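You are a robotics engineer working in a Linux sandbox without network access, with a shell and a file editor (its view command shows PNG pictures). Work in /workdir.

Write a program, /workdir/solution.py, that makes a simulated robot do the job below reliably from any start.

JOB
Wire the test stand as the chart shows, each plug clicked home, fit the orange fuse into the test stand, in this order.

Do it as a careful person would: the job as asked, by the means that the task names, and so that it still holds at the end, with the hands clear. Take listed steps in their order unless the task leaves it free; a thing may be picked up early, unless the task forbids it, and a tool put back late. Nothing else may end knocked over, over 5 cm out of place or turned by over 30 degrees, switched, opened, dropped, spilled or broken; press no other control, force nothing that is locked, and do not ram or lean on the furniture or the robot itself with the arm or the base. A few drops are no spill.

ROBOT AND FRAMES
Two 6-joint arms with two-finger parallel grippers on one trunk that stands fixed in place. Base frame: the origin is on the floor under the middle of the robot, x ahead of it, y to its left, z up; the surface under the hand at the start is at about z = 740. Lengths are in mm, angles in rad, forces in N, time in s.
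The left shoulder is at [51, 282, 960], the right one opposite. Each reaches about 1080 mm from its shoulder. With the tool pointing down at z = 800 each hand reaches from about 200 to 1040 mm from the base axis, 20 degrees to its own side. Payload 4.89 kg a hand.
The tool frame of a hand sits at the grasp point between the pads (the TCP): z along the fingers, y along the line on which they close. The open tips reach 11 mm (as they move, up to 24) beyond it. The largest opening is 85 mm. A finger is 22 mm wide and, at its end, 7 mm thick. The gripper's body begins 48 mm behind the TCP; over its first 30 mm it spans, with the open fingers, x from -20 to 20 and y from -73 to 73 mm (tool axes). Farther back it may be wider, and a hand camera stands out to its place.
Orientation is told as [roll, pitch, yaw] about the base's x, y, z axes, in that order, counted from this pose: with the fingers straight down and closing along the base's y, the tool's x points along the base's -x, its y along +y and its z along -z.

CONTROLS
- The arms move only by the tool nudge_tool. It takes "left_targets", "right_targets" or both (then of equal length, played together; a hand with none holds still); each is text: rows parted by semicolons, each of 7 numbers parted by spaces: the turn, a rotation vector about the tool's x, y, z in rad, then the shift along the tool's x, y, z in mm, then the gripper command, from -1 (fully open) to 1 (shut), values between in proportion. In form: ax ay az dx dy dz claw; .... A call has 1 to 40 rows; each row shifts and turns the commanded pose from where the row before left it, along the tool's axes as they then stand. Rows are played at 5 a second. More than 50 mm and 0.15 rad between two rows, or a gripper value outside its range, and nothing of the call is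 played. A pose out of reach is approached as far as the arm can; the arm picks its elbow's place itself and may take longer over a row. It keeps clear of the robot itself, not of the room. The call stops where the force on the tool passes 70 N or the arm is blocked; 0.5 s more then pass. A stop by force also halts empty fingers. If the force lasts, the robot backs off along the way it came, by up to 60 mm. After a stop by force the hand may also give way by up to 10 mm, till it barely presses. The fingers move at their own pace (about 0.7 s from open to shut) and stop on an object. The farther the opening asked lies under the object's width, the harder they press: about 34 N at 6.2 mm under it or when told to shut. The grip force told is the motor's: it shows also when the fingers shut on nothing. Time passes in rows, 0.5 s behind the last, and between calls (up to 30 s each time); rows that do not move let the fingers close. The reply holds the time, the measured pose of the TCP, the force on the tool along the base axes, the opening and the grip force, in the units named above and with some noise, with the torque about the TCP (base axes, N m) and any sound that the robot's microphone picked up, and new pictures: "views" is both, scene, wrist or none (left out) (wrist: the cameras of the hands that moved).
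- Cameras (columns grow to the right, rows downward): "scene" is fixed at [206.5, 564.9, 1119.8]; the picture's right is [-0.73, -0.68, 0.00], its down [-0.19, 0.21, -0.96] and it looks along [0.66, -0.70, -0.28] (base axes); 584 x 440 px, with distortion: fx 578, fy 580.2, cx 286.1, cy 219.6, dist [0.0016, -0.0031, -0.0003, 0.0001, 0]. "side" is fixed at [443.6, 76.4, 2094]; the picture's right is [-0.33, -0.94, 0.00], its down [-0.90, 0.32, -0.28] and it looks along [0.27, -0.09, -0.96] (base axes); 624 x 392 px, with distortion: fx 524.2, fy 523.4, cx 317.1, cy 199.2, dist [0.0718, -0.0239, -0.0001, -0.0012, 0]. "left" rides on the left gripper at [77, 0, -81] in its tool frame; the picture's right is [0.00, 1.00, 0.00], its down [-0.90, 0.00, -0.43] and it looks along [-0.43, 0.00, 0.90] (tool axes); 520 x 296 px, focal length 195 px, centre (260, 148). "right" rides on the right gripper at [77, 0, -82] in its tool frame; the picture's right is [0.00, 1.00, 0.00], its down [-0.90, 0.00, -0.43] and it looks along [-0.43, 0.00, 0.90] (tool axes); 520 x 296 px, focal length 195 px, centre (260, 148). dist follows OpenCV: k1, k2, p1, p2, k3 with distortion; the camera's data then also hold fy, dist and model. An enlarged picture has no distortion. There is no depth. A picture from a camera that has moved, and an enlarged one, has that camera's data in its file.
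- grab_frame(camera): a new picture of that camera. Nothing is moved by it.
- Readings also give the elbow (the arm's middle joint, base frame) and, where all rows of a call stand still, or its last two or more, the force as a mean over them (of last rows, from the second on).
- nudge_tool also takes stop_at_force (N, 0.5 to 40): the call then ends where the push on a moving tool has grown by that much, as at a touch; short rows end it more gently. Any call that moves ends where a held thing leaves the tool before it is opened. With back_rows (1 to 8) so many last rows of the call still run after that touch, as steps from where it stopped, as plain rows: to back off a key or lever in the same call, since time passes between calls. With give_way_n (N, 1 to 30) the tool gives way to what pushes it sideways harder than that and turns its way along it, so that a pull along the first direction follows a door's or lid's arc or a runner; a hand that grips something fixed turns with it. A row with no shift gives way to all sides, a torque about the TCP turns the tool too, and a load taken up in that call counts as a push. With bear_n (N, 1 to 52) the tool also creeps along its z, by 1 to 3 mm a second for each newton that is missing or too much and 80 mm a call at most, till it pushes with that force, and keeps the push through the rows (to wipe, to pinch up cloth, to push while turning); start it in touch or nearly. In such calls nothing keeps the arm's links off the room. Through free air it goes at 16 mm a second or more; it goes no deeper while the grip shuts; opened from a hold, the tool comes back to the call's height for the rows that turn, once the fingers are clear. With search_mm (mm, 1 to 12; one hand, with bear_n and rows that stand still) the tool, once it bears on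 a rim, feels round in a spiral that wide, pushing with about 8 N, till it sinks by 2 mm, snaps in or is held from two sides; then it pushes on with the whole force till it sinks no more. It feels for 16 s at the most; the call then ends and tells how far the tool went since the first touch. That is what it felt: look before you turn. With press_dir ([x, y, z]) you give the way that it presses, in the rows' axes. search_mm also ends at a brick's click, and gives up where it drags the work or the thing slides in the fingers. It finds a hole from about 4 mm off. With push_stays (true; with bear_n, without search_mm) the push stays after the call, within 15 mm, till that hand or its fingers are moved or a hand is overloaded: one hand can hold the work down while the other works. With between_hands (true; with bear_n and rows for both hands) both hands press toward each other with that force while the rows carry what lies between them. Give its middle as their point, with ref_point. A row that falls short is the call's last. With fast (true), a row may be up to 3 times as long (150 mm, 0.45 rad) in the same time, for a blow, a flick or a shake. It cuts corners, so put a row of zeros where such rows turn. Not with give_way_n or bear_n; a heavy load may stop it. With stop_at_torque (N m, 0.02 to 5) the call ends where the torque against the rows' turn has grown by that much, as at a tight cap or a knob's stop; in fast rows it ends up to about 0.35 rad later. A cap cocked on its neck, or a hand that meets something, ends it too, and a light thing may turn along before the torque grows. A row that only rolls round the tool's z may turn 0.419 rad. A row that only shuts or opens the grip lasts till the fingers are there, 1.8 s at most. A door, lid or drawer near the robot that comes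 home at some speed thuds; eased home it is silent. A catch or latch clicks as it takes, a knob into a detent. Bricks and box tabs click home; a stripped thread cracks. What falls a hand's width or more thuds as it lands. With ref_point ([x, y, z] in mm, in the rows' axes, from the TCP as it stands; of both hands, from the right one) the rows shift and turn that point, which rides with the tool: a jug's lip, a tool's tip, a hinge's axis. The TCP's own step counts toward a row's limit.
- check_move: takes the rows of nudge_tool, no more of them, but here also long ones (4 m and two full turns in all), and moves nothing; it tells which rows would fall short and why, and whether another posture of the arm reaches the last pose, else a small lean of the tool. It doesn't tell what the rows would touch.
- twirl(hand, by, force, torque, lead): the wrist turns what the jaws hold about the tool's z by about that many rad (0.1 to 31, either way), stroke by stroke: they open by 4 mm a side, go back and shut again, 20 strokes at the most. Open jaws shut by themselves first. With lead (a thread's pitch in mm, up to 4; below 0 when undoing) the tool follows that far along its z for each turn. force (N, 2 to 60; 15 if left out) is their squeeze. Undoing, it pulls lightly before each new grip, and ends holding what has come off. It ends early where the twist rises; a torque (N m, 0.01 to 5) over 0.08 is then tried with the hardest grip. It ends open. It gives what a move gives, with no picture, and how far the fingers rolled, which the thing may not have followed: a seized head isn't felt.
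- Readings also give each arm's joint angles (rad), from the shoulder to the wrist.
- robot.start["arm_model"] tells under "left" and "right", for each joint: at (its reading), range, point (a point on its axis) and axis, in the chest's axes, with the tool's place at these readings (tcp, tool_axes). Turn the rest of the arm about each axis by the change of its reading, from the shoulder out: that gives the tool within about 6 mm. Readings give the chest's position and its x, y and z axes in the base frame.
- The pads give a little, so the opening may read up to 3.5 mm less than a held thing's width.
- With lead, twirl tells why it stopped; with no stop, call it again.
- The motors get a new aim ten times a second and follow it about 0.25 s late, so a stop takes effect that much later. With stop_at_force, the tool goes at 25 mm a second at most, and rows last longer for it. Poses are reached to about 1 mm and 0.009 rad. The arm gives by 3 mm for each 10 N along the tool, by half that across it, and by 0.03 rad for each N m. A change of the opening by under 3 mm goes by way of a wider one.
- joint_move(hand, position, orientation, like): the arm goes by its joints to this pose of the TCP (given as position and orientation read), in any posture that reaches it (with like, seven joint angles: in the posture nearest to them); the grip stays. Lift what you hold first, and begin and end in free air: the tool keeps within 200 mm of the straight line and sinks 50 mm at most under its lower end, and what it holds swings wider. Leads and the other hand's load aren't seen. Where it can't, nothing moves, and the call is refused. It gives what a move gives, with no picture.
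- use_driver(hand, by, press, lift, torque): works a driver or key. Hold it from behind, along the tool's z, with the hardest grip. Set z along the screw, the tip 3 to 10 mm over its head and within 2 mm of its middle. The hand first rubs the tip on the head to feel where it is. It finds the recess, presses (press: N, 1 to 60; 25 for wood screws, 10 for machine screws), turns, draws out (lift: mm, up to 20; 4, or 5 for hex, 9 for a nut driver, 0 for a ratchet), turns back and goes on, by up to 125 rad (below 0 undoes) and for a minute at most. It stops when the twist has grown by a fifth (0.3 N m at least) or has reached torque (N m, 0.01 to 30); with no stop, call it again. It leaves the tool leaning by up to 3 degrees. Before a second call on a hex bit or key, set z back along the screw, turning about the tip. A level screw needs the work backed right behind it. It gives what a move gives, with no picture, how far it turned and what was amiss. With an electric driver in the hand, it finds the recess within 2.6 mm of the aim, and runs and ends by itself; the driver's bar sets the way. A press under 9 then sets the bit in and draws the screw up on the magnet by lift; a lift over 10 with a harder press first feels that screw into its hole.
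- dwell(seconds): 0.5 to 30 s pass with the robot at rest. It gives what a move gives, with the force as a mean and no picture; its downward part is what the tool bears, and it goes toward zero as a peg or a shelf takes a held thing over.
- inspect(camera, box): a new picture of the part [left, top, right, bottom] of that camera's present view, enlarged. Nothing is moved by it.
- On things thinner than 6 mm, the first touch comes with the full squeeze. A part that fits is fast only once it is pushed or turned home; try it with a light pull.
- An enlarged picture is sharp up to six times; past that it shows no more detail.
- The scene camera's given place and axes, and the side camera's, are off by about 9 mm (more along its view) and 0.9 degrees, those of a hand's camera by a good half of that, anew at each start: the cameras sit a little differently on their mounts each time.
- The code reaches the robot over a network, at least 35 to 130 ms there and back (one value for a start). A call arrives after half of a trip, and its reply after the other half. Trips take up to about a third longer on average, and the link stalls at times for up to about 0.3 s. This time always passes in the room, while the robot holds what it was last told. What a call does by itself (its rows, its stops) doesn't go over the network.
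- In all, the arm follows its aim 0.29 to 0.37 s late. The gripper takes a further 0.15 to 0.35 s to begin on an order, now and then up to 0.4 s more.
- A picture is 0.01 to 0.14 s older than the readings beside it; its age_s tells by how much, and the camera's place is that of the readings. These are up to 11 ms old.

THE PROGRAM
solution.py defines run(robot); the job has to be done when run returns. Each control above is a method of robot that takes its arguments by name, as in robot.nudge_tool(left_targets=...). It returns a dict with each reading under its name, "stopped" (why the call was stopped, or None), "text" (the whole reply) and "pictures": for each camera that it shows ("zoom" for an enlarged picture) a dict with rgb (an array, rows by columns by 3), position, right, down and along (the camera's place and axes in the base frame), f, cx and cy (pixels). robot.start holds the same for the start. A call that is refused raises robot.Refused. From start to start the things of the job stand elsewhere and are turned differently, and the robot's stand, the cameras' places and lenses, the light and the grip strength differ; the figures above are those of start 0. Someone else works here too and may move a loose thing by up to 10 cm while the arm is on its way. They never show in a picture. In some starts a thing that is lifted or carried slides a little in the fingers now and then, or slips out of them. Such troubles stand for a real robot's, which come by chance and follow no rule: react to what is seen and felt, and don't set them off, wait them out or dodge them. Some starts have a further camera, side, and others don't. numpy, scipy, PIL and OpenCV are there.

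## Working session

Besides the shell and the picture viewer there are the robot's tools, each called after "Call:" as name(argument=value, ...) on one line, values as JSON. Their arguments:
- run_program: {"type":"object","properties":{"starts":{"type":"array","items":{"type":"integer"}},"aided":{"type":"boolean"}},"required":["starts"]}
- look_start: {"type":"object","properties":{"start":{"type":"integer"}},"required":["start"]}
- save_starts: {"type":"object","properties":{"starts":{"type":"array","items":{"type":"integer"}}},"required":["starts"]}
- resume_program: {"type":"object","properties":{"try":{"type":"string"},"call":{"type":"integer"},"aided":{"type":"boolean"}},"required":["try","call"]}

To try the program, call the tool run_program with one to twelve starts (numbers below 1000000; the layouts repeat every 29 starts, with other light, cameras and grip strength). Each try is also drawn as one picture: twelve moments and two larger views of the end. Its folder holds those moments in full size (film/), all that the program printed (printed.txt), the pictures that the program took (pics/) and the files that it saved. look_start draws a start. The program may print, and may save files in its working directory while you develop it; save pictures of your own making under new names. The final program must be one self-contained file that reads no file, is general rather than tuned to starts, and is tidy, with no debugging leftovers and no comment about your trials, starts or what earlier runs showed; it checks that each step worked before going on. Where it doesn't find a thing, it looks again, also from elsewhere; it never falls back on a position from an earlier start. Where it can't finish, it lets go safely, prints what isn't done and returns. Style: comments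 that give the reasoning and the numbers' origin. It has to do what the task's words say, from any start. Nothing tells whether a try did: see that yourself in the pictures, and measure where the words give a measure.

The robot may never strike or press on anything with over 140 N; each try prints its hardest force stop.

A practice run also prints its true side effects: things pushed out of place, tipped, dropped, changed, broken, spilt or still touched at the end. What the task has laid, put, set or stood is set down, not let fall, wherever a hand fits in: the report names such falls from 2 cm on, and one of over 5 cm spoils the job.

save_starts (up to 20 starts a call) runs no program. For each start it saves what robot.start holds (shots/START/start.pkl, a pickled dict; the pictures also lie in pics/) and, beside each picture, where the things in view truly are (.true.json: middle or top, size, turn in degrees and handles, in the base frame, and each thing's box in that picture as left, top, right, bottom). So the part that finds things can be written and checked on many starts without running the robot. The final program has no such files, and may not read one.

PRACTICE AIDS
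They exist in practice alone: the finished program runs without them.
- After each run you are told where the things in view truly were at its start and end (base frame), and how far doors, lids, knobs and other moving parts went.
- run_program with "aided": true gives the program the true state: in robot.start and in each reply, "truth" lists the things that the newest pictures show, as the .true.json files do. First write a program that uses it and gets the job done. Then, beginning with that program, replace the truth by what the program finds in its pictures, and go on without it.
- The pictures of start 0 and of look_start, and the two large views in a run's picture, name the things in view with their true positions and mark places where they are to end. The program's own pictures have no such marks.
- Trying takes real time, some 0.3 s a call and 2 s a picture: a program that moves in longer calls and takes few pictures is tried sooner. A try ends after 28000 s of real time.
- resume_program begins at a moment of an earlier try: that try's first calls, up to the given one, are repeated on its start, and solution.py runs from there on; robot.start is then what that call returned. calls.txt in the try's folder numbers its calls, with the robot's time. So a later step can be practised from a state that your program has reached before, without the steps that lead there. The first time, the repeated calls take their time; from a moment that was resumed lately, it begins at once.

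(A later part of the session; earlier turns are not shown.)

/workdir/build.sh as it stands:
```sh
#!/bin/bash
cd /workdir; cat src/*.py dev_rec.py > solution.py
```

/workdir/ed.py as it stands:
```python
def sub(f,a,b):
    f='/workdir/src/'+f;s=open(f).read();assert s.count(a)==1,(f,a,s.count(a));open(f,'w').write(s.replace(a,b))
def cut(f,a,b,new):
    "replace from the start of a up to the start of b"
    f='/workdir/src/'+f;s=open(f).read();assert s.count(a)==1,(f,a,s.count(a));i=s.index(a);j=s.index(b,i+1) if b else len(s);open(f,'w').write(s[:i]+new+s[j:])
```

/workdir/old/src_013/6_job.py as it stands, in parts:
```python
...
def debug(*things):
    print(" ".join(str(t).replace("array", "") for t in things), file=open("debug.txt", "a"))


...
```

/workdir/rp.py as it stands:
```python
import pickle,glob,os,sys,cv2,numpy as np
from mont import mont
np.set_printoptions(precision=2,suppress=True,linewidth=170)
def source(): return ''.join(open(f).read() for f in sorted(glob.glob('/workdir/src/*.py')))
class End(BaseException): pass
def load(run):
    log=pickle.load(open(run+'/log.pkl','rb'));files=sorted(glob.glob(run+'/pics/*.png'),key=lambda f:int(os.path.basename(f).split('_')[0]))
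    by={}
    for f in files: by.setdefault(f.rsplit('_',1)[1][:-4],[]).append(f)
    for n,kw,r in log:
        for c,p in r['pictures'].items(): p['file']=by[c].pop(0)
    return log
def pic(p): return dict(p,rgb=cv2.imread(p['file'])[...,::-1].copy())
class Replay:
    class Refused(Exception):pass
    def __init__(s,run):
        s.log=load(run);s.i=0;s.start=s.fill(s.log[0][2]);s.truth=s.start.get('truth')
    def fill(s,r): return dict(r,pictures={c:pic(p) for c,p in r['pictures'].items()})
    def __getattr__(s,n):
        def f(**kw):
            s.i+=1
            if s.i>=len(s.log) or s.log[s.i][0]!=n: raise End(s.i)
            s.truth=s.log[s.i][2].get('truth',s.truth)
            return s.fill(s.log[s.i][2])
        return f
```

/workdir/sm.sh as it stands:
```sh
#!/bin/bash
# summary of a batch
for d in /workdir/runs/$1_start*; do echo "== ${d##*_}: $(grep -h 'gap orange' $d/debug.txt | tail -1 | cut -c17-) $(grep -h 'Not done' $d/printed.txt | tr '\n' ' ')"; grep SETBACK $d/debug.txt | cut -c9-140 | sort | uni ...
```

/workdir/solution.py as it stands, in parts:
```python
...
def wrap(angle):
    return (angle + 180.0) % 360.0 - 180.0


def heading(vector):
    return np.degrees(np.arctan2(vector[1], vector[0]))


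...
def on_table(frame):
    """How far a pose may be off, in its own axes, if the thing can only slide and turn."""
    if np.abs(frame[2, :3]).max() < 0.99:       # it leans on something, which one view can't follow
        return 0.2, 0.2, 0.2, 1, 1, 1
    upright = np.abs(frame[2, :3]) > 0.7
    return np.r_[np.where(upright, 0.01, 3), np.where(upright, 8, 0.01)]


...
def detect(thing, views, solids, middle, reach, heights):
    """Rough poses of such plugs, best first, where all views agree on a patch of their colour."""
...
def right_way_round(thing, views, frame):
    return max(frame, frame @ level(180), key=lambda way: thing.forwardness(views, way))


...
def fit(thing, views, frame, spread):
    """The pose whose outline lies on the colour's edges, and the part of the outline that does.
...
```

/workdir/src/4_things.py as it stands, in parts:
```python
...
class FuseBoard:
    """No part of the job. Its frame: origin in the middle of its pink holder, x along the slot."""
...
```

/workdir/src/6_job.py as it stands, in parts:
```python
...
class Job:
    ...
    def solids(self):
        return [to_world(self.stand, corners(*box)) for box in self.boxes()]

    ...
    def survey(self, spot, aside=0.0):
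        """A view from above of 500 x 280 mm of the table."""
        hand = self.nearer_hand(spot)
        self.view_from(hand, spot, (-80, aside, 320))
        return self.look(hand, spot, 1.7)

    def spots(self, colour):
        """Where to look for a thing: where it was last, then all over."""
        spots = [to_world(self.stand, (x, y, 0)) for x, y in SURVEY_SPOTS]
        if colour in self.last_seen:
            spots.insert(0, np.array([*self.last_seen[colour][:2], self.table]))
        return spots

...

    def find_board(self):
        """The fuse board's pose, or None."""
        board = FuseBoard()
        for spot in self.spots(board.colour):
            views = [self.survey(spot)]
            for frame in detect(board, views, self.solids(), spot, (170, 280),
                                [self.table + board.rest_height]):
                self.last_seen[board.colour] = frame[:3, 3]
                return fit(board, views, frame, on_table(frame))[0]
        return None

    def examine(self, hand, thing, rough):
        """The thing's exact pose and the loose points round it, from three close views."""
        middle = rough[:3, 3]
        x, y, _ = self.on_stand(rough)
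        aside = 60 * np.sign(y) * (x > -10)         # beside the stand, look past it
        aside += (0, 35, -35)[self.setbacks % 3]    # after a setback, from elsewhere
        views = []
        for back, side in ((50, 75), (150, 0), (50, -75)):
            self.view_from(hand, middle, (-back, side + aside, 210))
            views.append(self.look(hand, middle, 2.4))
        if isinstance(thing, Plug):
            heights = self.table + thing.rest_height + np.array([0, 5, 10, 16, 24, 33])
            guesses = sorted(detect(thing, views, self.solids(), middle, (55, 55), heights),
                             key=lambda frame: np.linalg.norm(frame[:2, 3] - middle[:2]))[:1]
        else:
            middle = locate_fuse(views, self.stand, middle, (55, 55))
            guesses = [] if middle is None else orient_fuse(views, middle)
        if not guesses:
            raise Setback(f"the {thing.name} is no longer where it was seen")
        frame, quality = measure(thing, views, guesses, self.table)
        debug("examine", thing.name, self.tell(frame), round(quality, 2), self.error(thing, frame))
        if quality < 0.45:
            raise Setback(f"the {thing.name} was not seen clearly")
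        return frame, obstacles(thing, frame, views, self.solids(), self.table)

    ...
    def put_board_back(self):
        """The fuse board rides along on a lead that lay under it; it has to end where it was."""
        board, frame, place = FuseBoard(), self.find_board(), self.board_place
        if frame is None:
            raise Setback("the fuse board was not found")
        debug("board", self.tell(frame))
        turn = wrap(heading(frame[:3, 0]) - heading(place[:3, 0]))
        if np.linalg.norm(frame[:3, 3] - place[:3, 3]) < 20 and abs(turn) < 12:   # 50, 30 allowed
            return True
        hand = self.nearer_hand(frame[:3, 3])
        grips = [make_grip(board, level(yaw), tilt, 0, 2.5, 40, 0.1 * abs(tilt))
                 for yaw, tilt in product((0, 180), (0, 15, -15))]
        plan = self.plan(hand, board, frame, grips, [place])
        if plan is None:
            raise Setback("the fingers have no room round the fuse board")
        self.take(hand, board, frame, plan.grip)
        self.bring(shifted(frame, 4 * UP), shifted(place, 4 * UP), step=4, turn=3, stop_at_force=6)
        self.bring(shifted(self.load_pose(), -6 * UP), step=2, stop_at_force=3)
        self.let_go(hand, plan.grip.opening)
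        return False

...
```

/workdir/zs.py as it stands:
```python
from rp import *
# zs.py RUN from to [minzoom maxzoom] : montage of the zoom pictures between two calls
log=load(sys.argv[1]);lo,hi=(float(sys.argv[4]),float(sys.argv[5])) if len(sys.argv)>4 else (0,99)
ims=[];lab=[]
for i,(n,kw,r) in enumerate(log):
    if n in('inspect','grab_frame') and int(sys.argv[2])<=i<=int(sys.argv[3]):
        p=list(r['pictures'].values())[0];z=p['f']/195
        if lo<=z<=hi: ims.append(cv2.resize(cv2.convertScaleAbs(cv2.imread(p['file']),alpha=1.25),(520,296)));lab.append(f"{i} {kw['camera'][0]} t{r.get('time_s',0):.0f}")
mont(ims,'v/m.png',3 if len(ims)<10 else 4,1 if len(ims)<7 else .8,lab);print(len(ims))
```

```bash
cd /workdir && python3 - <<'E'
from ed import *
cut('6_job.py','''    def find_board(self):''','''    def examine(self''','''    def find_board(self):
        """The fuse board's pose, from a view that has all of it, or None."""
        board = FuseBoard()
        for spot in self.spots(board.colour):
            for rough in detect(board, [self.survey(spot)], self.solids(), spot, (170, 280),
                                [self.table + board.rest_height]):
                views = [self.survey(rough[:3, 3])]
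                frame, _ = fit(board, views, rough, on_table(rough))
                frame, quality = fit(board, views, frame, on_table(frame))
                debug("holder", round(quality, 2))
                if quality > 0.4:
                    self.last_seen[board.colour] = frame[:3, 3]
                    return right_way_round(board, views, frame)
        return None

''')
sub('6_job.py','''        turn = wrap(heading(frame[:3, 0]) - heading(place[:3, 0]))
        if np.linalg.norm(frame[:3, 3] - place[:3, 3]) < 20 and abs(turn) < 12:   # 50, 30 allowed
            return True
''','''        # Within 20 mm and 12 degrees it is left alone; the task allows 50 and 30.
        if np.linalg.norm(frame[:3, 3] - place[:3, 3]) < 20 and abs(frame[:3, 0] @ place[:3, 1]) < 0.2:
            return True
''')
sub('6_job.py','''        if np.linalg.norm(frame[:3, 3] - place[:3, 3]) < 20 and abs(frame[:3, 0] @ place[:3, 1]) < 0.2:
''','''        apart = np.linalg.inv(place) @ frame
        if np.linalg.norm(apart[:3, 3]) < 20 and abs(apart[1, 0]) < np.sin(np.radians(12)):
''')
E
./build.sh; python3 -m py_compile solution.py; awk 'length>100' src/*.py | grep -v debug
```

```text
(no output)
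```

Call:
run_program(starts=[9,38,67,96,125,154,7,8], aided=true)

```text
start 9: the program ran to its end; ended at 787 s after 365 calls; force stops 0; side effects: none; picture: runs/034_start9/film.png
truly, at the start (base frame, mm): red patch lead middle [779.0, -125.0, 743.0]; red patch plug middle [717.0, -36.0, 746.0], turned 25.0 degrees; red patch plug middle [754.0, -20.0, 746.0], turned -156.0 degrees; blue patch lead middle [819.0, 186.0, 744.0]; blue patch plug middle [746.0, 270.0, 746.0], turned 32.0 degrees; blue patch plug middle [780.0, 290.0, 747.0], turned -132.0 degrees; yellow patch lead middle [757.0, -417.0, 743.0]; yellow patch plug middle [748.0, -308.0, 746.0], turned 151.0 degrees; yellow patch plug middle [788.0, -313.0, 746.0], turned 166.0 degrees; test stand middle [907.0, -93.0, 790.0], turned -92.0 degrees; orange fuse middle [709.0, 289.0, 745.0], turned 80.0 degrees; fuse board middle [877.0, 224.0, 750.0], turned -86.0 degrees
truly, at the end (base frame, mm): red patch lead middle [796.0, -47.0, 762.0]; red patch plug middle [831.0, -82.0, 782.0], turned -91.0 degrees; red patch plug middle [835.0, 71.0, 782.0], turned -62.0 degrees; blue patch lead middle [777.0, -47.0, 765.0]; blue patch plug middle [832.0, -125.0, 782.0], turned 88.0 degrees; blue patch plug middle [835.0, -27.0, 782.0], turned -92.0 degrees; yellow patch lead middle [723.0, -191.0, 763.0]; yellow patch plug middle [828.0, -167.0, 782.0], turned 90.0 degrees; yellow patch plug middle [826.0, -226.0, 782.0], turned 90.0 degrees; test stand middle [905.0, -91.0, 790.0], turned -92.0 degrees
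real 1128 cpu 52

start 38: the program ran to its end; ended at 1025 s after 456 calls; force stops 0; side effects: none; picture: runs/034_start38/film.png
truly, at the start (base frame, mm): red patch lead middle [779.0, -125.0, 743.0]; red patch plug middle [717.0, -36.0, 746.0], turned 25.0 degrees; red patch plug middle [754.0, -20.0, 746.0], turned -156.0 degrees; blue patch lead middle [819.0, 186.0, 744.0]; blue patch plug middle [746.0, 270.0, 746.0], turned 32.0 degrees; blue patch plug middle [780.0, 290.0, 747.0], turned -132.0 degrees; yellow patch lead middle [757.0, -417.0, 743.0]; yellow patch plug middle [748.0, -308.0, 746.0], turned 151.0 degrees; yellow patch plug middle [788.0, -313.0, 746.0], turned 166.0 degrees; test stand middle [907.0, -93.0, 790.0], turned -92.0 degrees; orange fuse middle [709.0, 289.0, 745.0], turned 80.0 degrees
truly, at the end (base frame, mm): red patch lead middle [734.0, 0.0, 760.0]; red patch plug middle [837.0, 73.0, 782.0], turned -85.0 degrees; red patch plug middle [831.0, -81.0, 782.0], turned 83.0 degrees; blue patch lead middle [753.0, -57.0, 769.0]; blue patch plug middle [832.0, -123.0, 782.0], turned 88.0 degrees; blue patch plug middle [836.0, -25.0, 782.0], turned 88.0 degrees; yellow patch lead middle [723.0, -188.0, 763.0]; yellow patch plug middle [829.0, -165.0, 782.0], turned -81.0 degrees; yellow patch plug middle [826.0, -225.0, 782.0], turned 86.0 degrees; test stand middle [906.0, -89.0, 790.0], turned -92.0 degrees
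real 1516 cpu 76

start 67: the program ran to its end; ended at 1022 s after 463 calls; force stops 0; side effects: none; picture: runs/034_start67/film.png
truly, at the start (base frame, mm): red patch lead middle [779.0, -125.0, 743.0]; red patch plug middle [717.0, -36.0, 746.0], turned 25.0 degrees; red patch plug middle [754.0, -20.0, 746.0], turned -156.0 degrees; blue patch lead middle [819.0, 186.0, 744.0]; blue patch plug middle [746.0, 270.0, 746.0], turned 32.0 degrees; blue patch plug middle [780.0, 290.0, 747.0], turned -132.0 degrees; yellow patch lead middle [757.0, -417.0, 743.0]; yellow patch plug middle [748.0, -308.0, 746.0], turned 151.0 degrees; yellow patch plug middle [788.0, -313.0, 746.0], turned 166.0 degrees; test stand middle [907.0, -93.0, 790.0], turned -92.0 degrees; orange fuse middle [709.0, 289.0, 745.0], turned 80.0 degrees; fuse board middle [877.0, 224.0, 750.0], turned -86.0 degrees
truly, at the end (base frame, mm): red patch lead middle [759.0, -21.0, 769.0]; red patch plug middle [829.0, -83.0, 782.0], turned -96.0 degrees; red patch plug middle [835.0, 69.0, 782.0], turned 76.0 degrees; blue patch lead middle [743.0, -44.0, 763.0]; blue patch plug middle [832.0, -126.0, 782.0], turned 88.0 degrees; blue patch plug middle [835.0, -28.0, 782.0], turned 89.0 degrees; yellow patch lead middle [723.0, -193.0, 762.0]; yellow patch plug middle [828.0, -168.0, 782.0], turned 67.0 degrees; yellow patch plug middle [826.0, -228.0, 782.0], turned 88.0 degrees; test stand middle [905.0, -92.0, 790.0], turned -92.0 degrees
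real 1434 cpu 77

start 96: the program ran to its end; ended at 3105 s after 1355 calls; force stops 0; side effects: none; picture: runs/034_start96/film.png
truly, at the start (base frame, mm): red patch lead middle [779.0, -125.0, 743.0]; red patch plug middle [717.0, -36.0, 746.0], turned 25.0 degrees; red patch plug middle [754.0, -20.0, 746.0], turned -156.0 degrees; blue patch lead middle [819.0, 186.0, 744.0]; blue patch plug middle [746.0, 270.0, 746.0], turned 32.0 degrees; blue patch plug middle [780.0, 290.0, 747.0], turned -132.0 degrees; yellow patch lead middle [757.0, -417.0, 743.0]; yellow patch plug middle [748.0, -308.0, 746.0], turned 151.0 degrees; yellow patch plug middle [788.0, -313.0, 746.0], turned 166.0 degrees; test stand middle [907.0, -93.0, 790.0], turned -92.0 degrees; orange fuse middle [709.0, 289.0, 745.0], turned 80.0 degrees; fuse board middle [877.0, 224.0, 750.0], turned -86.0 degrees
truly, at the end (base frame, mm): red patch lead middle [725.0, -6.0, 762.0]; red patch plug middle [826.0, 70.0, 782.0], turned -74.0 degrees; red patch plug middle [826.0, -84.0, 782.0], turned 82.0 degrees; blue patch lead middle [666.0, -111.0, 746.0]; blue patch plug middle [586.0, -171.0, 634.0], turned 69.0 degrees; blue patch plug middle [828.0, -28.0, 782.0], turned -90.0 degrees; yellow patch lead middle [721.0, -194.0, 762.0]; yellow patch plug middle [825.0, -168.0, 782.0], turned 58.0 degrees; yellow patch plug middle [825.0, -228.0, 782.0], turned 85.0 degrees; test stand middle [900.0, -90.0, 790.0], turned -90.0 degrees; orange fuse middle [734.0, 407.0, 745.0], turned 87.0 degrees
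Not done: no plug is in the socket SIGNAL.
Not done: the orange fuse is not fitted.
real 3779 cpu 259

start 125: the program ran to its end; ended at 6071 s after 2452 calls; force stops 1, the hardest at 70 N; side effects: none; picture: runs/034_start125/film.png
truly, at the start (base frame, mm): red patch lead middle [779.0, -125.0, 743.0]; red patch plug middle [717.0, -36.0, 746.0], turned 25.0 degrees; red patch plug middle [754.0, -20.0, 746.0], turned -156.0 degrees; blue patch lead middle [819.0, 186.0, 744.0]; blue patch plug middle [746.0, 270.0, 746.0], turned 32.0 degrees; blue patch plug middle [780.0, 290.0, 747.0], turned -132.0 degrees; yellow patch lead middle [757.0, -417.0, 743.0]; yellow patch plug middle [748.0, -308.0, 746.0], turned 151.0 degrees; yellow patch plug middle [788.0, -313.0, 746.0], turned 166.0 degrees; test stand middle [907.0, -93.0, 790.0], turned -92.0 degrees; orange fuse middle [709.0, 289.0, 745.0], turned 80.0 degrees; fuse board middle [877.0, 224.0, 750.0], turned -86.0 degrees
truly, at the end (base frame, mm): red patch lead middle [768.0, -34.0, 766.0]; red patch plug middle [829.0, -79.0, 782.0], turned -92.0 degrees; red patch plug middle [831.0, 74.0, 782.0], turned -17.0 degrees; blue patch lead middle [652.0, -27.0, 736.0]; blue patch plug middle [572.0, -29.0, 608.0], turned 36.0 degrees; blue patch plug middle [833.0, -23.0, 782.0], turned -90.0 degrees; yellow patch lead middle [722.0, -190.0, 762.0]; yellow patch plug middle [827.0, -163.0, 782.0], turned -84.0 degrees; yellow patch plug middle [825.0, -223.0, 782.0], turned 84.0 degrees; test stand middle [903.0, -87.0, 790.0], turned -92.0 degrees; orange fuse middle [731.0, 407.0, 745.0], turned 88.0 degrees
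Not done: no plug is in the socket SIGNAL.
Not done: the orange fuse is not fitted.
real 6538 cpu 603

start 154: the program ran to its end; ended at 822 s after 380 calls; force stops 0; side effects: none; picture: runs/034_start154/film.png
truly, at the start (base frame, mm): red patch lead middle [779.0, -125.0, 743.0]; red patch plug middle [717.0, -36.0, 746.0], turned 25.0 degrees; red patch plug middle [754.0, -20.0, 746.0], turned -156.0 degrees; blue patch lead middle [819.0, 186.0, 744.0]; blue patch plug middle [746.0, 270.0, 746.0], turned 32.0 degrees; blue patch plug middle [780.0, 290.0, 747.0], turned -132.0 degrees; yellow patch lead middle [757.0, -417.0, 743.0]; yellow patch plug middle [748.0, -308.0, 746.0], turned 151.0 degrees; yellow patch plug middle [788.0, -313.0, 746.0], turned 166.0 degrees; test stand middle [907.0, -93.0, 790.0], turned -92.0 degrees; orange fuse middle [709.0, 289.0, 745.0], turned 80.0 degrees
truly, at the end (base frame, mm): red patch lead middle [778.0, -39.0, 765.0]; red patch plug middle [832.0, -83.0, 782.0], turned -93.0 degrees; red patch plug middle [837.0, 70.0, 782.0], turned -73.0 degrees; blue patch lead middle [737.0, -82.0, 772.0]; blue patch plug middle [836.0, -27.0, 782.0], turned -92.0 degrees; blue patch plug middle [833.0, -125.0, 782.0], turned -90.0 degrees; yellow patch lead middle [724.0, -191.0, 762.0]; yellow patch plug middle [829.0, -167.0, 782.0], turned -30.0 degrees; yellow patch plug middle [827.0, -227.0, 782.0], turned 81.0 degrees; test stand middle [906.0, -92.0, 790.0], turned -92.0 degrees
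real 1191 cpu 55

start 7: the program ran to its end; ended at 673 s after 311 calls; force stops 0; side effects: none; picture: runs/034_start7/film.png
truly, at the start (base frame, mm): red patch lead middle [688.0, -206.0, 743.0]; red patch plug middle [736.0, -108.0, 746.0], turned 139.0 degrees; red patch plug middle [768.0, -132.0, 746.0], turned -32.0 degrees; blue patch lead middle [732.0, 17.0, 743.0]; blue patch plug middle [755.0, 125.0, 746.0], turned -17.0 degrees; blue patch plug middle [792.0, 110.0, 746.0], turned 156.0 degrees; yellow patch lead middle [800.0, -461.0, 743.0]; yellow patch plug middle [732.0, -376.0, 746.0], turned -174.0 degrees; yellow patch plug middle [767.0, -357.0, 746.0], turned -160.0 degrees; test stand middle [898.0, -146.0, 790.0], turned -88.0 degrees
truly, at the end (base frame, mm): red patch lead middle [721.0, -69.0, 762.0]; red patch plug middle [818.0, 12.0, 782.0], turned -27.0 degrees; red patch plug middle [824.0, -142.0, 782.0], turned 90.0 degrees; blue patch lead middle [720.0, -140.0, 766.0]; blue patch plug middle [827.0, -184.0, 782.0], turned -97.0 degrees; blue patch plug middle [824.0, -86.0, 782.0], turned 93.0 degrees; yellow patch lead middle [723.0, -257.0, 762.0]; yellow patch plug middle [827.0, -226.0, 782.0], turned -51.0 degrees; yellow patch plug middle [829.0, -286.0, 782.0], turned 91.0 degrees; test stand middle [898.0, -146.0, 790.0], turned -88.0 degrees
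real 924 cpu 44

start 8: the program ran to its end; ended at 790 s after 354 calls; force stops 0; side effects: none; picture: runs/034_start8/film.png
truly, at the start (base frame, mm): red patch lead middle [828.0, -196.0, 743.0]; red patch plug middle [801.0, -90.0, 746.0], turned 179.0 degrees; red patch plug middle [841.0, -88.0, 746.0], turned 8.0 degrees; blue patch lead middle [811.0, 92.0, 743.0]; blue patch plug middle [792.0, 201.0, 746.0], turned 0.0 degrees; blue patch plug middle [832.0, 201.0, 746.0], turned 179.0 degrees; yellow patch lead middle [788.0, -454.0, 743.0]; yellow patch plug middle [785.0, -346.0, 746.0], turned 149.0 degrees; yellow patch plug middle [824.0, -352.0, 746.0], turned 163.0 degrees; test stand middle [942.0, -141.0, 790.0], turned -92.0 degrees; orange fuse middle [817.0, 170.0, 749.0], turned 28.0 degrees
truly, at the end (base frame, mm): red patch lead middle [770.0, -51.0, 762.0]; red patch plug middle [873.0, 21.0, 782.0], turned 85.0 degrees; red patch plug middle [868.0, -133.0, 782.0], turned 86.0 degrees; blue patch lead middle [765.0, -122.0, 767.0]; blue patch plug middle [869.0, -175.0, 782.0], turned 102.0 degrees; blue patch plug middle [872.0, -77.0, 782.0], turned 89.0 degrees; yellow patch lead middle [760.0, -240.0, 763.0]; yellow patch plug middle [865.0, -217.0, 782.0], turned -32.0 degrees; yellow patch plug middle [864.0, -277.0, 782.0], turned 86.0 degrees; test stand middle [942.0, -141.0, 790.0], turned -92.0 degrees
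real 1123 cpu 55
```

```bash
cd /workdir; ./sm.sh 034; grep -h "board\|holder" runs/034_start*/debug.txt | cut -c1-100 | paste - - | head -40; python3 fb.py 034
```

```text
== start125:  Not done: no plug is in the socket SIGNAL. Not done: the orange fuse is not fitted. 
     30 no loose blue plug was found
      4 the blue lead caught on something
      1 the blue lead is still caught
      3 the blue plug had to be drawn off the stand first
      1 the blue plug is no longer where it was seen
      1 the fingers did not close on the blue plug alone
== start154: [ 0.03 -0.23  0.  ] 1.0 [ 1.4 -0.4  0.5] 
      1 the blue lead caught on something
== start38: [-0.16  0.54  0.  ] 1.0 [-1.2 -1.9  1. ] 
      1 the blue lead caught on something
      1 the blue plug had to be drawn off the stand first
      4 the blue plug is no longer where it was seen
      1 the orange fuse slipped out of the fingers
== start67: [-0.27 -0.16  0.  ] 1.0 [-1.4 -0.4 -0.6] 
      2 the blue lead caught on something
      1 the blue plug is no longer where it was seen
      1 the blue plug slipped out of the fingers
== start7: [-0.17  0.05  0.  ] 1.0 [-1.7  0.9  0.5] 
== start8: [-0.63  0.61  0.  ] 1.0 [ 0.7 -0.7  0.3] 
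      1 the orange fuse did not snap home
== start9: [-0.16 -0.03  0.  ] 1.0 [-1.6  0.1  0.6] 
      1 the blue lead caught on something
== start96:  Not done: no plug is in the socket SIGNAL. Not done: the orange fuse is not fitted. 
      3 no loose blue plug was found
      4 the blue lead caught on something
      3 the blue plug had to be drawn off the stand first
     27 the blue plug is no longer where it was seen
holder 0.92	board (([ 24.4, 317.2,  12.5]), ([96.2, -0. , -0. ]))
holder 0.91	board (([-23.1, 334.8,  12.5]), ([43.9, -0. ,  0. ]))
holder 0.89	board (([ 34.1, 313.7,  12.5]), ([95.8,  0. , -0. ]))
holder 0.96	board (([ 23.7, 317.4,  12.5]), ([96.1, -0. , -0. ]))
holder 0.94	board (([-29.4, 339.6,  12.5]), ([42.9, -0. ,  0. ]))
holder 0.96	board (([ 25.8, 315.9,  12.5]), ([95.6,  0. ,  0. ]))
holder 0.89	board (([ 24.4, 317.1,  12.5]), ([96., -0., -0.]))
holder 0.88	board (([-26.2, 338.3,  12.5]), ([42.8, -0. ,  0. ]))
holder 0.88	board (([ 28.4, 312.4,  12.5]), ([95.6,  0. , -0. ]))
holder 0.93	board (([ 22.9, 317. ,  12.5]), ([96.1,  0. , -0. ]))
holder 0.95	board (([-24.3, 339.7,  12.5]), ([46.6, -0. ,  0. ]))
holder 0.94	board (([ 28. , 317.8,  12.5]), ([95.2,  0. , -0. ]))
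holder 0.9	board (([119.5, 313.3,  12.5]), ([82.2,  0. , -0. ]))
holder 0.87	board (([119.3, 313.1,  12.5]), ([82.4,  0. , -0. ]))
holder 0.92	board (([ 28.6, 351.2,  12.5]), ([112.1,  -0. ,  -0. ]))
holder 0.93	board (([ 28.6, 351.4,  12.5]), ([112.2,  -0. ,  -0. ]))
holder 0.92	board (([ 24.7, 317.3,  12.5]), ([96., -0., -0.]))
holder 0.89	board (([-23.4, 339. ,  12.5]), ([46.3, -0. ,  0. ]))
holder 0.88	board (([ 27.9, 317.3,  12.5]), ([95.7,  0. , -0. ]))
holder 0.92	board (([ 23.7, 317.2,  12.5]), ([96.1,  0. , -0. ]))
holder 0.94	board (([-17. , 337.9,  12.5]), ([39.6, -0. ,  0. ]))
holder 0.88	board (([ 43. , 314.6,  12.5]), ([93.5,  0. , -0. ]))
```

View /workdir/runs/034_start96/film.png

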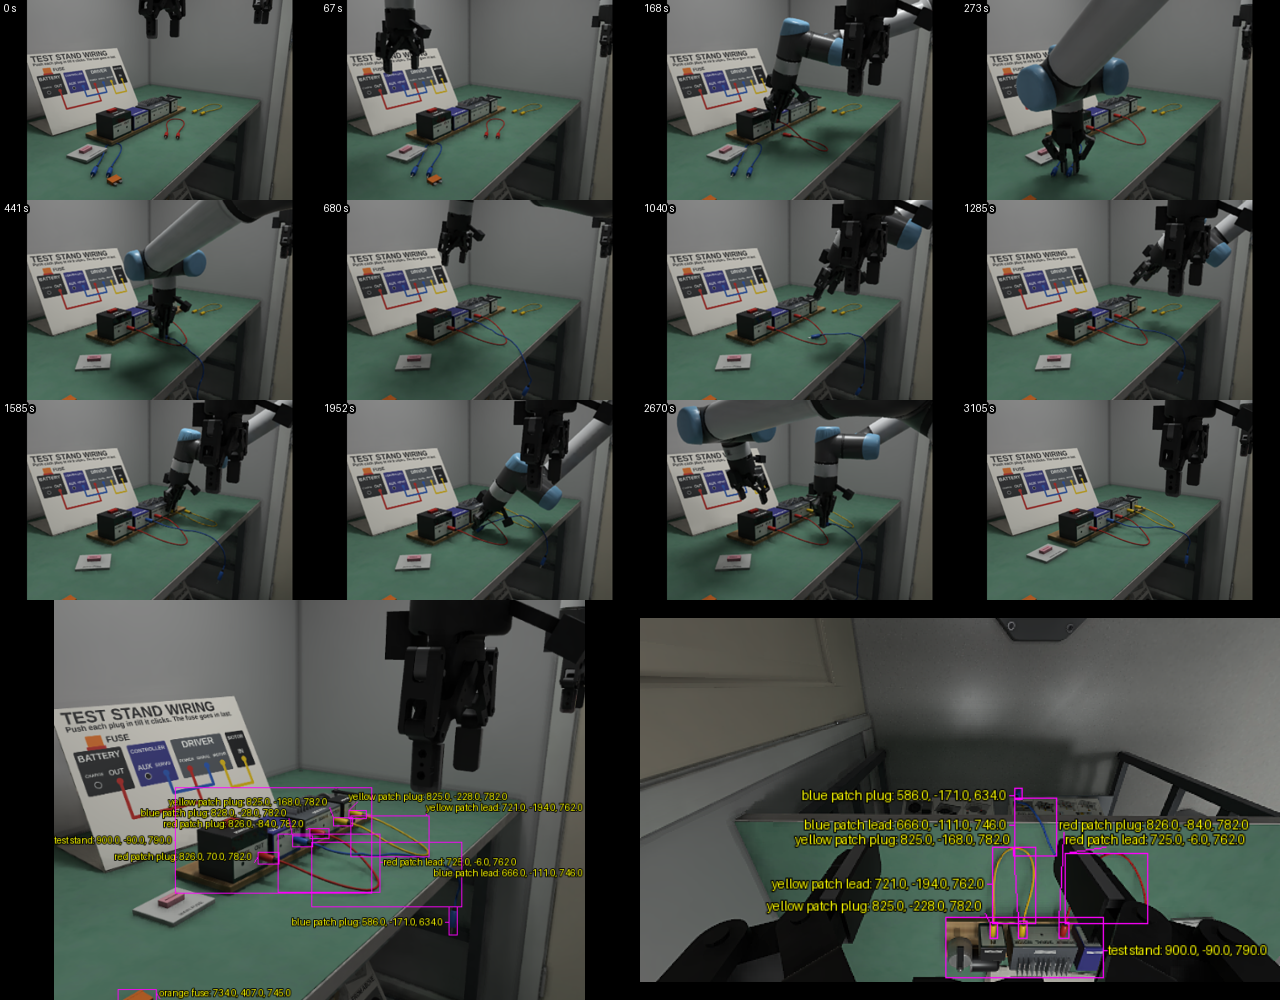

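```bash
cd /workdir && awk '/plug_in blue/{f=1} f' runs/034_start96/debug.txt | grep -v "^ready\|^track\|^far\|^hover\|^grip" | cut -c1-170 | head -75
```

```text
STEP 115 plug_in blue
bend False True
examine blue plug (([-112.5,  356.1,    6.5]), ([123.2,   0. ,   0. ])) 0.92 [ 0.3 -1.3 -0.3]
aside left 4.6 [ 0. -0.  0.] [ 0.    0.   18.62] 19 (([-95.7,  83.5,   6.5]), ([-0.,  0.,  0.]))
down [-0.24  1.38 -0.51] False [-0.4 -0.7  0. ]
SETBACK the blue lead caught on something
STEP 141 plug_in blue
examine blue plug (([-116.1,  362.4,    6.5]), ([142.8,   0. ,   0. ])) 0.89 [ 0.7 -2.1  0.7]
aside left 2.6 [ 0. -0.  0.] [ 5.    0.   18.62] 19 (([-100.2,  223.6,    6.5]), ([-0.,  0.,  0.]))
down [-0.5   0.35 -0.11] False [0.3 0.5 0.1]
lifted [1.59 0.97 5.2 ] [  7.9  -0.2 -16.1] 75.0
drawn (([-184.5,  369.1,  217.2]), ([-179.6,   -0.1,  179.7])) [ 0.2 -0.4 -1.2] False
STEP 170 plug_in blue
examine blue plug (([-35.9, 427.8,   6.5]), ([59.9,  0. , -0. ])) 0.87 [ 0.3 -1.2 -0.3]
aside left 6.0 [ 0. -0.  0.] [ 0.    0.   18.62] 26 (([-95.7,  83.5,   6.5]), ([-0.,  0.,  0.]))
down [-0.22 -0.19 -0.81] False [ 0.4  0.1 -0.1]
STEP 194 plug_in blue
options [('SERVO', (([-97.9,  78.2,   6.5]), ([-8.,  0.,  0.])))]
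examine blue plug (([-94.4,  78.4,   6.5]), ([-11.3,  -0. ,  -0. ])) 0.9 [-0.4 -1.3 -0.3]
plan left 6.0 [ 0. 15.  0.] [-6.24  0.   20.64] 26
down [-0.6  -0.47  1.53] False [ 0.2 -0.4 -1. ]
pushed [0.02 0.96 0.4 ] [-1.82  0.74 -0.5 ] True
STEP 220 plug_in blue
options [('SIGNAL', (([-262. ,  204.3,    6.5]), ([71.8,  0. ,  0. ])))]
SETBACK the blue plug is no longer where it was seen
STEP 252 plug_in blue
options [('SIGNAL', (([-261. ,  205.3,    6.5]), ([71.8,  0. ,  0. ])))]
SETBACK the blue plug is no longer where it was seen
STEP 284 plug_in blue
options [('SIGNAL', (([-261. ,  205.2,    6.5]), ([71.9,  0. ,  0. ])))]
SETBACK the blue plug is no longer where it was seen
STEP 316 plug_in blue
options [('SIGNAL', (([-262. ,  204.2,    6.5]), ([71.8,  0. ,  0. ])))]
SETBACK the blue plug is no longer where it was seen
STEP 348 plug_in blue
SETBACK no loose blue plug was found
down [-0.45 -1.46 -0.69] False [0.9 0.3 0.3]
SETBACK the blue lead caught on something
STEP 423 plug_in blue
examine blue plug (([-57.7,  61.7,  10.3]), ([61. , 21.5, -0.1])) 0.87 [ 0.3 -0.7  0.1]
rake [ 0. 20.  0.] [16.06  0.   22.5 ] False -0.6784200005342882
raked False [-0.1  0.2 -0.7]
SETBACK the blue plug had to be drawn off the stand first
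STEP 438 plug_in blue
examine blue plug (([-126.7,   65.2,    7.9]), ([49.9,  5.8, -0.1])) 0.91 [-0.3 -0.5  0. ]
aside right 6.0 [ 0. -0.  0.] [ 0.    0.   18.62] 26 (([-100.1,  -81.2,    6.5]), ([-0.,  0.,  0.]))
down [ 0.4  -1.21  0.09] False [ 0.  -0.2  0.4]
lifted [0.31 0.59 4.91] [ -0.4   4.3 -20.9] 74.9
drawn (([-191.1,   64. ,  217.1]), ([ 179.5,    0.1, -179.8])) [-0.1 -0.5 -0.2] False
STEP 467 plug_in blue
options [('SERVO', (([-99.2, -79.2,   6.5]), ([1.4, 0. , 0. ])))]
examine blue plug (([-97.4, -78.1,   7.5]), ([-3.7,  6.4, -0.3])) 0.9 [ 0.6 -0.4 -0.5]
plan right 6.0 [ 0. 15.  0.] [-6.24  0.   20.64] 26
down [-0.31 -0.74 -0.1 ] False [-0.6  0.6  0.3]
pushed [ 0.35  0.21 -0.64] [-12.09  -0.72   1.8 ] True
STEP 491 plug_in blue
options [('SIGNAL', (([-258.8,  121.9,    6.5]), ([71.,  0.,  0.])))]
SETBACK the blue plug is no longer where it was seen
STEP 524 plug_in blue
options [('SIGNAL', (([-287.3,   72.2,    6.5]), ([-68.5,   0. ,   0. ])))]
SETBACK the blue plug is no longer where it was seen
STEP 553 plug_in blue
options [('SIGNAL', (([-257.6,  121.8,    6.5]), ([71.1,  0. ,  0. ])))]
SETBACK the blue plug is no longer where it was seen
STEP 586 plug_in blue
options [('SIGNAL', (([-287.2,   71.5,    6.5]), ([111.5,   0. ,   0. ])))]
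SETBACK the blue plug is no longer where it was seen
STEP 615 plug_in blue
options [('SIGNAL', (([-258.7,  121.9,    6.5]), ([71.1,  0. ,  0. ])))]
SETBACK the blue plug is no longer where it was seen
STEP 648 plug_in yellow
bend False False
options [('MOTOR', (([ -88.2, -219.6,    6.5]), ([81.4,  0. ,  0. ]))), ('IN', (([ -49.1, -223.6,    6.5]), ([81.4,  0. ,  0. ])))]
examine yellow plug (([ -90.2, -218.6,    6.5]), ([84.4,  0. , -0. ])) 0.93 [ 0.8 -0.9  0.7]
plan right 4.7 [ 0. 15.  0.] [-6.24  0.   20.64] 22
```

```bash
cd /workdir && awk '/plug_in blue/{f=1} f' runs/034_start125/debug.txt | grep -v "^ready\|^track\|^far\|^hover\|^grip\|^down" | cut -c1-170 | grep -v "no loose" | awk '!/STEP/ || !p {print} {p=/STEP/}' | head -70
```

```text
STEP 119 plug_in blue
bend False True
examine blue plug (([-113.5,  355.6,    6.5]), ([123.6,   0. ,   0. ])) 0.89 [ 0.4 -0.8 -0.1]
aside left 4.6 [ 0. -0.  0.] [ 0.    0.   18.62] 19 (([-110.2,   68. ,    6.5]), ([0., 0., 0.]))
SETBACK the blue lead caught on something
STEP 145 plug_in blue
examine blue plug (([-114.6,  363.4,    6.5]), ([137.7,   0. ,   0. ])) 0.92 [ 0.5 -1.1 -0.1]
aside left 1.6 [ 0. -0.  0.] [ 0.    0.   18.62] 19 (([-100.2,  223.8,    6.5]), ([0., 0., 0.]))
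lifted [-1.77 -1.93  4.26] [ -2.4  -3.  -19.3] 74.8
drawn (([-188.8,  368.1,  218.3]), ([-179.4,   -0.1, -180. ])) [ 0.5 -0.2  0.3] False
STEP 174 plug_in blue
examine blue plug (([-35.2, 427.5,   6.5]), ([59.5,  0. ,  0. ])) 0.87 [ 0.4 -1.  -0.1]
aside left 6.0 [ 0. -0.  0.] [ 0.    0.   18.62] 26 (([-110.2,   68. ,    6.5]), ([0., 0., 0.]))
STEP 198 plug_in blue
options [('SERVO', (([-111.5,   65.7,    6.5]), ([2.2, 0. , 0. ])))]
examine blue plug (([-109.6,   62.3,    6.5]), ([-3.,  0.,  0.])) 0.93 [-0.4 -0.3 -0.1]
plan left 5.5 [ 0. 20.  0.] [-8.25  0.   20.92] 26
pushed [-13.37  -2.01   1.19] [-2.82  0.39 -1.1 ] False
searched [-4.25  0.57 -1.43] [-1.93 -1.88  0.6 ] False stopped in row 1 (left hand): it sank and bears again, or is held from two sides; the commanded pose is now the mea
pushed [ 0.01  0.42 -1.1 ] [-1.72  0.53  1.1 ] True
STEP 223 plug_in blue
SETBACK the blue lead caught on something
STEP 538 plug_in blue
examine blue plug (([-44. ,  73.7,  10.4]), ([60.1, 22.9, -0.4])) 0.84 [0.  0.  0.4]
rake [ 0. 35.  0.] [ 9.13  0.   22.13] False -0.05150411969339075
raked False [0.6 0.2 0.7]
SETBACK the blue plug had to be drawn off the stand first
STEP 553 plug_in blue
examine blue plug (([-68.7,  92.4,   8.6]), ([74.1, 10.3,  0.2])) 0.81 [-0.1 -0.1  0.8]
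aside right -9.0 [ 0. 15.  0.] [-3.99  0.   20.64] 26 (([-99.6, -68.3,   6.5]), ([-0.,  0.,  0.]))
lifted [0.79 0.17 7.66] [  2.8   1.7 -20.3] 74.8
drawn (([-193.8,   92.8,  222. ]), ([-179.7,   15. , -179.9])) [0.1 0.7 0.1] False
STEP 582 plug_in blue
options [('SERVO', (([-96.9, -61.2,   6.5]), ([-37.7,   0. ,   0. ])))]
examine blue plug (([-94.8, -61. ,   7.9]), ([-38.8,   9.4,  -0. ])) 0.87 [0.  0.8 0.2]
plan right 6.0 [ 0. 15.  0.] [-6.24  0.   20.64] 26
pushed [ 0.01 -0.04 -0.55] [-9.17  2.02 -1.1 ] True
STEP 607 plug_in blue
bend False False
options [('MOTOR', (([ -88.1, -225.4,    6.5]), ([81.7,  0. ,  0. ]))), ('IN', (([ -47.9, -229.2,    6.5]), ([81.7,  0. ,  0. ])))]
examine yellow plug (([ -88.3, -223.7,    6.5]), ([85.2,  0. , -0. ])) 0.89 [ 0.7 -0.4  0.9]
plan right 4.5 [ 0. 15.  0.] [-6.24  0.   20.64] 18.5
pushed [-0.07 -0.22 -0.4 ] [-12.57   2.23   3.5 ] True
STEP 939 plug_in yellow
options [('IN', (([ -25.9, -205.1,    6.5]), ([-18.3,   0. ,   0. ])))]
examine yellow plug (([ -23.9, -205.4,    6.5]), ([-20.9,  -0. ,   0. ])) 0.88 [ 0.2  0.1 -0.1]
plan right 3.5 [ 0. 25.  0.] [-15.19   0.    21.01] 26
pushed [-0.01  0.17  0.66] [-9.38  2.4   1.  ] True
gap red plug [ 0.22 -0.18  0.  ] 0.88 [ 0.1 -1.1  0.5]
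gap red plug [-0.32  0.96  0.  ] 0.88 [-0.   0.1  0.5]
gap blue plug [-0.13  0.61  0.  ] 0.88 [-0.2 -0.3  0.5]
gap yellow plug [-0.46  0.71  0.  ] 0.84 [-0.7 -0.1  0.5]
gap yellow plug [-1.18  0.4  -0.  ] 0.74 [-0.2 -0.3 -0.5]
STEP 976 plug_in blue
SETBACK the blue lead caught on something
STEP 1292 plug_in blue
examine blue plug (([-38.5,  68.4,  13.6]), ([71.2, 31.5, -3. ])) 0.86 [ 0.8 -0.4 -0.5]
rake [ 0. 35.  0.] [ 6.13  0.   22.13] False 1.048495880306632
raked False [-1.5 -0.2  0.7]
SETBACK the blue plug had to be drawn off the stand first
STEP 1307 plug_in blue
examine blue plug (([-69.3,  86.6,   8.7]), ([84.2,  7.1,  0.1])) 0.74 [ 0.4 -0.1  1. ]
aside right -9.9 [ 0. -0.  0.] [ 0.    0.   18.62] 26 (([-163.4,   43.5,    6.5]), ([-0.,  0.,  0.]))
lifted [-3.66  2.55  1.86] [  1.6   4.2 -15.1] 74.8
drawn (([-119.8,   87.8,   86. ]), ([-144.4,    0.2, -180. ])) [ 4.6  2.5 -2.5] stopped in row 5 (right hand): the force on the tool changed by as much as was asked; the 
SETBACK the blue lead is still caught
STEP 1337 plug_in blue
examine blue plug (([-66.3,  65.5,   9.9]), ([ 7.7, 21.4,  1.1])) 0.85 [ 0.6 -0.2 -0. ]
aside right -0.9 [ 0. -0.  0.] [ 9.    0.   18.62] 26 (([ -99.2, -110.3,    6.5]), ([-0.,  0.,  0.]))
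lifted [-0.96 -0.67 11.36] [  0.2  -3.1 -20.8] 74.9
```

```bash
cd /workdir && cat cl.py; python3 cl.py runs/034_start96 408 423; python3 cl.py runs/034_start125 524 538
```

```text
from rp import *
log=load(sys.argv[1])
for i,(n,kw,r) in enumerate(log):
    if int(sys.argv[2])<=i<=int(sys.argv[3]) and n!='inspect' and 'left_position' in r:
        h='left' if 'left_targets' in kw else 'right'
        print(i,r.get('time_s'),h[0],r[h+'_position'],np.degrees(r[h+'_orientation']).round(),r[h+'_opening'],r[h+'_ft_force'],{k:v for k,v in kw.items() if 'targets' not in k},(r['stopped'] or '')[:25],[l for l in r['text'].splitlines() if l.startswith('heard')] or '')
408 942.5 r [708.4, -304.8, 981.9] [ 0. -3.  0.] 85.1 [0.4, -0.5, -0.2] {}  
410 946.4 r [767.2, -23.4, 921.6] [  0. -40.  -2.] 85.1 [0.7, 0.0, 0.5] {}  
412 950.5 r [807.4, -26.2, 859.7] [  0. -15.  -2.] 26.2 [0.6, 0.2, 1.3] {}  
414 953.4 r [818.2, -28.1, 815.7] [  0. -15.  -2.] 26.2 [0.0, -0.5, -0.5] {'stop_at_force': 8}  
415 955.3 r [822.7, -28.7, 803.7] [ -0. -15.  -2.] 26.2 [0.9, 0.3, 0.3] {'stop_at_force': 5}  
416 956.7 r [822.2, -27.1, 803.6] [ -0. -15.  -2.] 12.9 [1.2, 3.8, 0.1] {}  
417 960.5 r [792.9, -26.5, 804.1] [ -0. -15.  -2.] 12.9 [-0.7, 1.3, -0.1] {}  ['heard: pop']
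418 973.3 r [762.6, -196.5, 1033.5] [  0. -15.  -1.] 12.9 [0.2, -0.9, -0.6] {'stop_at_force': 4} stopped in row 32 (right  
419 984.8 r [821.5, -27.0, 835.7] [  0. -15.  -1.] 12.9 [-0.2, -0.5, -0.4] {'stop_at_force': 7}  
420 986.0 r [822.5, -26.6, 827.7] [  0. -15.  -2.] 12.9 [-7.4, -1.3, 8.2] {}  
421 987.4 r [822.7, -27.4, 824.4] [  0. -15.  -2.] 12.9 [-2.3, -0.3, -0.4] {'stop_at_force': 3} stopped in row 4 (right h 
422 988.7 r [823.5, -28.4, 824.9] [  0. -15.  -2.] 24.8 [0.8, -0.5, -0.3] {}  
423 990.3 r [808.7, -25.8, 885.5] [  0. -15.  -2.] 24.8 [-0.2, 0.7, -0.7] {}  
525 1278.9 r [774.5, -20.0, 920.5] [  0. -40.  -2.] 85.2 [1.0, -0.8, 0.5] {}  
527 1282.6 r [808.4, -24.7, 861.7] [ -0. -15.  -2.] 26.0 [-0.6, 1.5, -0.2] {}  
529 1285.5 r [818.3, -21.0, 816.8] [  0. -15.  -3.] 26.0 [-0.5, -1.2, -0.5] {'stop_at_force': 8}  
530 1287.5 r [823.9, -22.4, 803.2] [  0. -15.  -3.] 26.0 [-0.1, 0.7, -0.1] {'stop_at_force': 5}  
531 1289.0 r [823.7, -22.9, 803.3] [  0. -15.  -3.] 12.9 [-0.3, -1.7, 0.3] {}  
532 1292.7 r [794.9, -21.8, 802.5] [  0. -15.  -2.] 12.9 [-0.2, -0.3, 1.4] {}  ['heard: pop']
533 1306.0 r [761.0, -199.0, 1043.2] [  0. -15.  -2.] 12.9 [-0.3, -0.4, 0.1] {'stop_at_force': 4} stopped in row 33 (right  
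534 1318.2 r [823.6, -20.1, 833.4] [  0. -15.  -2.] 12.9 [-1.1, -0.1, 0.0] {'stop_at_force': 7}  
535 1319.3 r [823.7, -20.9, 830.8] [  0. -15.  -2.] 12.9 [-5.1, 4.0, 11.1] {}  
536 1320.6 r [823.6, -21.5, 830.0] [  0. -15.  -3.] 12.9 [-0.7, 1.7, 1.8] {'stop_at_force': 3} stopped in row 4 (right h 
537 1321.9 r [824.5, -23.7, 830.1] [  0. -14.  -3.] 25.6 [-0.4, 0.9, -0.4] {}  
538 1323.4 r [809.9, -22.6, 886.8] [  0. -14.  -3.] 25.6 [0.7, 0.2, 0.5] {}  
```

```bash
cd /workdir && python3 cl.py runs/034_start96 168 196; python3 zs.py runs/034_start96 160 232
```

```text
168 364.6 l [758.6, 134.0, 765.4] [-0. -0. -2.] 12.9 [0.4, -0.2, 1.4] {'stop_at_force': 3} stopped in row 12 (left h 
169 366.0 l [758.7, 134.0, 765.4] [-0. -0. -2.] 25.6 [-1.0, 0.5, -0.8] {}  
170 367.5 l [760.0, 133.8, 825.5] [-0. -0. -2.] 25.6 [-0.4, 0.6, 0.3] {}  
171 370.3 l [756.0, 136.6, 983.2] [ 0. -2.  0.] 85.2 [0.4, -0.7, -0.4] {}  
173 374.1 l [737.3, -20.7, 983.0] [ 0. -2.  0.] 85.2 [0.4, -0.1, 0.1] {}  
175 378.9 l [729.2, 236.7, 982.1] [ 0. -3.  0.] 85.2 [-1.3, 0.9, -1.6] {}  
177 382.7 l [854.6, 450.9, 879.8] [-0. -2. -0.] 85.2 [0.4, 0.2, -0.3] {}  
179 385.6 l [781.7, 371.5, 916.0] [  0. -24.   0.] 85.2 [-0.8, 0.2, -0.1] {}  
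181 388.5 l [855.1, 297.8, 880.3] [-0. -2.  0.] 85.2 [0.5, 0.2, 0.4] {}  
183 394.9 l [827.1, 339.5, 824.7] [ 0. -0. 58.] 26.2 [0.6, -0.3, -0.3] {}  
185 397.9 l [825.4, 336.4, 778.8] [ 0. -0. 59.] 26.2 [0.8, 0.6, 0.1] {'stop_at_force': 8}  
186 399.8 l [826.1, 337.9, 766.1] [-0.  0. 59.] 26.2 [0.4, 0.1, -0.1] {'stop_at_force': 5}  
187 401.4 l [826.1, 337.9, 766.0] [-0.  0. 59.] 13.2 [-0.3, 0.0, -0.3] {}  
188 417.8 l [782.1, 280.8, 1130.7] [ 0.  0. -2.] 13.2 [-0.2, 0.2, -0.1] {'stop_at_force': 4}  
189 434.6 l [711.8, 9.6, 847.5] [-0.  0. -2.] 13.2 [-0.5, -0.2, 0.1] {'stop_at_force': 4}  
190 436.2 l [707.9, -3.6, 834.7] [-0.  0. -2.] 13.2 [-0.2, -0.5, -1.2] {'stop_at_force': 4}  
191 438.3 l [753.8, -6.0, 783.0] [-0.  0. -2.] 13.2 [-0.9, -0.2, 0.0] {}  
192 441.3 l [754.2, -4.5, 766.1] [ 0.  0. -2.] 13.2 [0.6, 0.1, 0.4] {'stop_at_force': 3} stopped in row 11 (left h 
193 442.9 l [754.9, -5.4, 766.1] [ 0.  0. -2.] 25.5 [0.0, -0.4, 0.6] {}  
194 444.2 l [755.9, -6.6, 826.2] [ 0.  0. -2.] 25.5 [0.4, -0.5, -0.3] {}  
195 447.6 l [734.7, 146.2, 983.3] [-0. -3.  0.] 85.0 [-0.3, 0.1, 0.2] {}  
19
```

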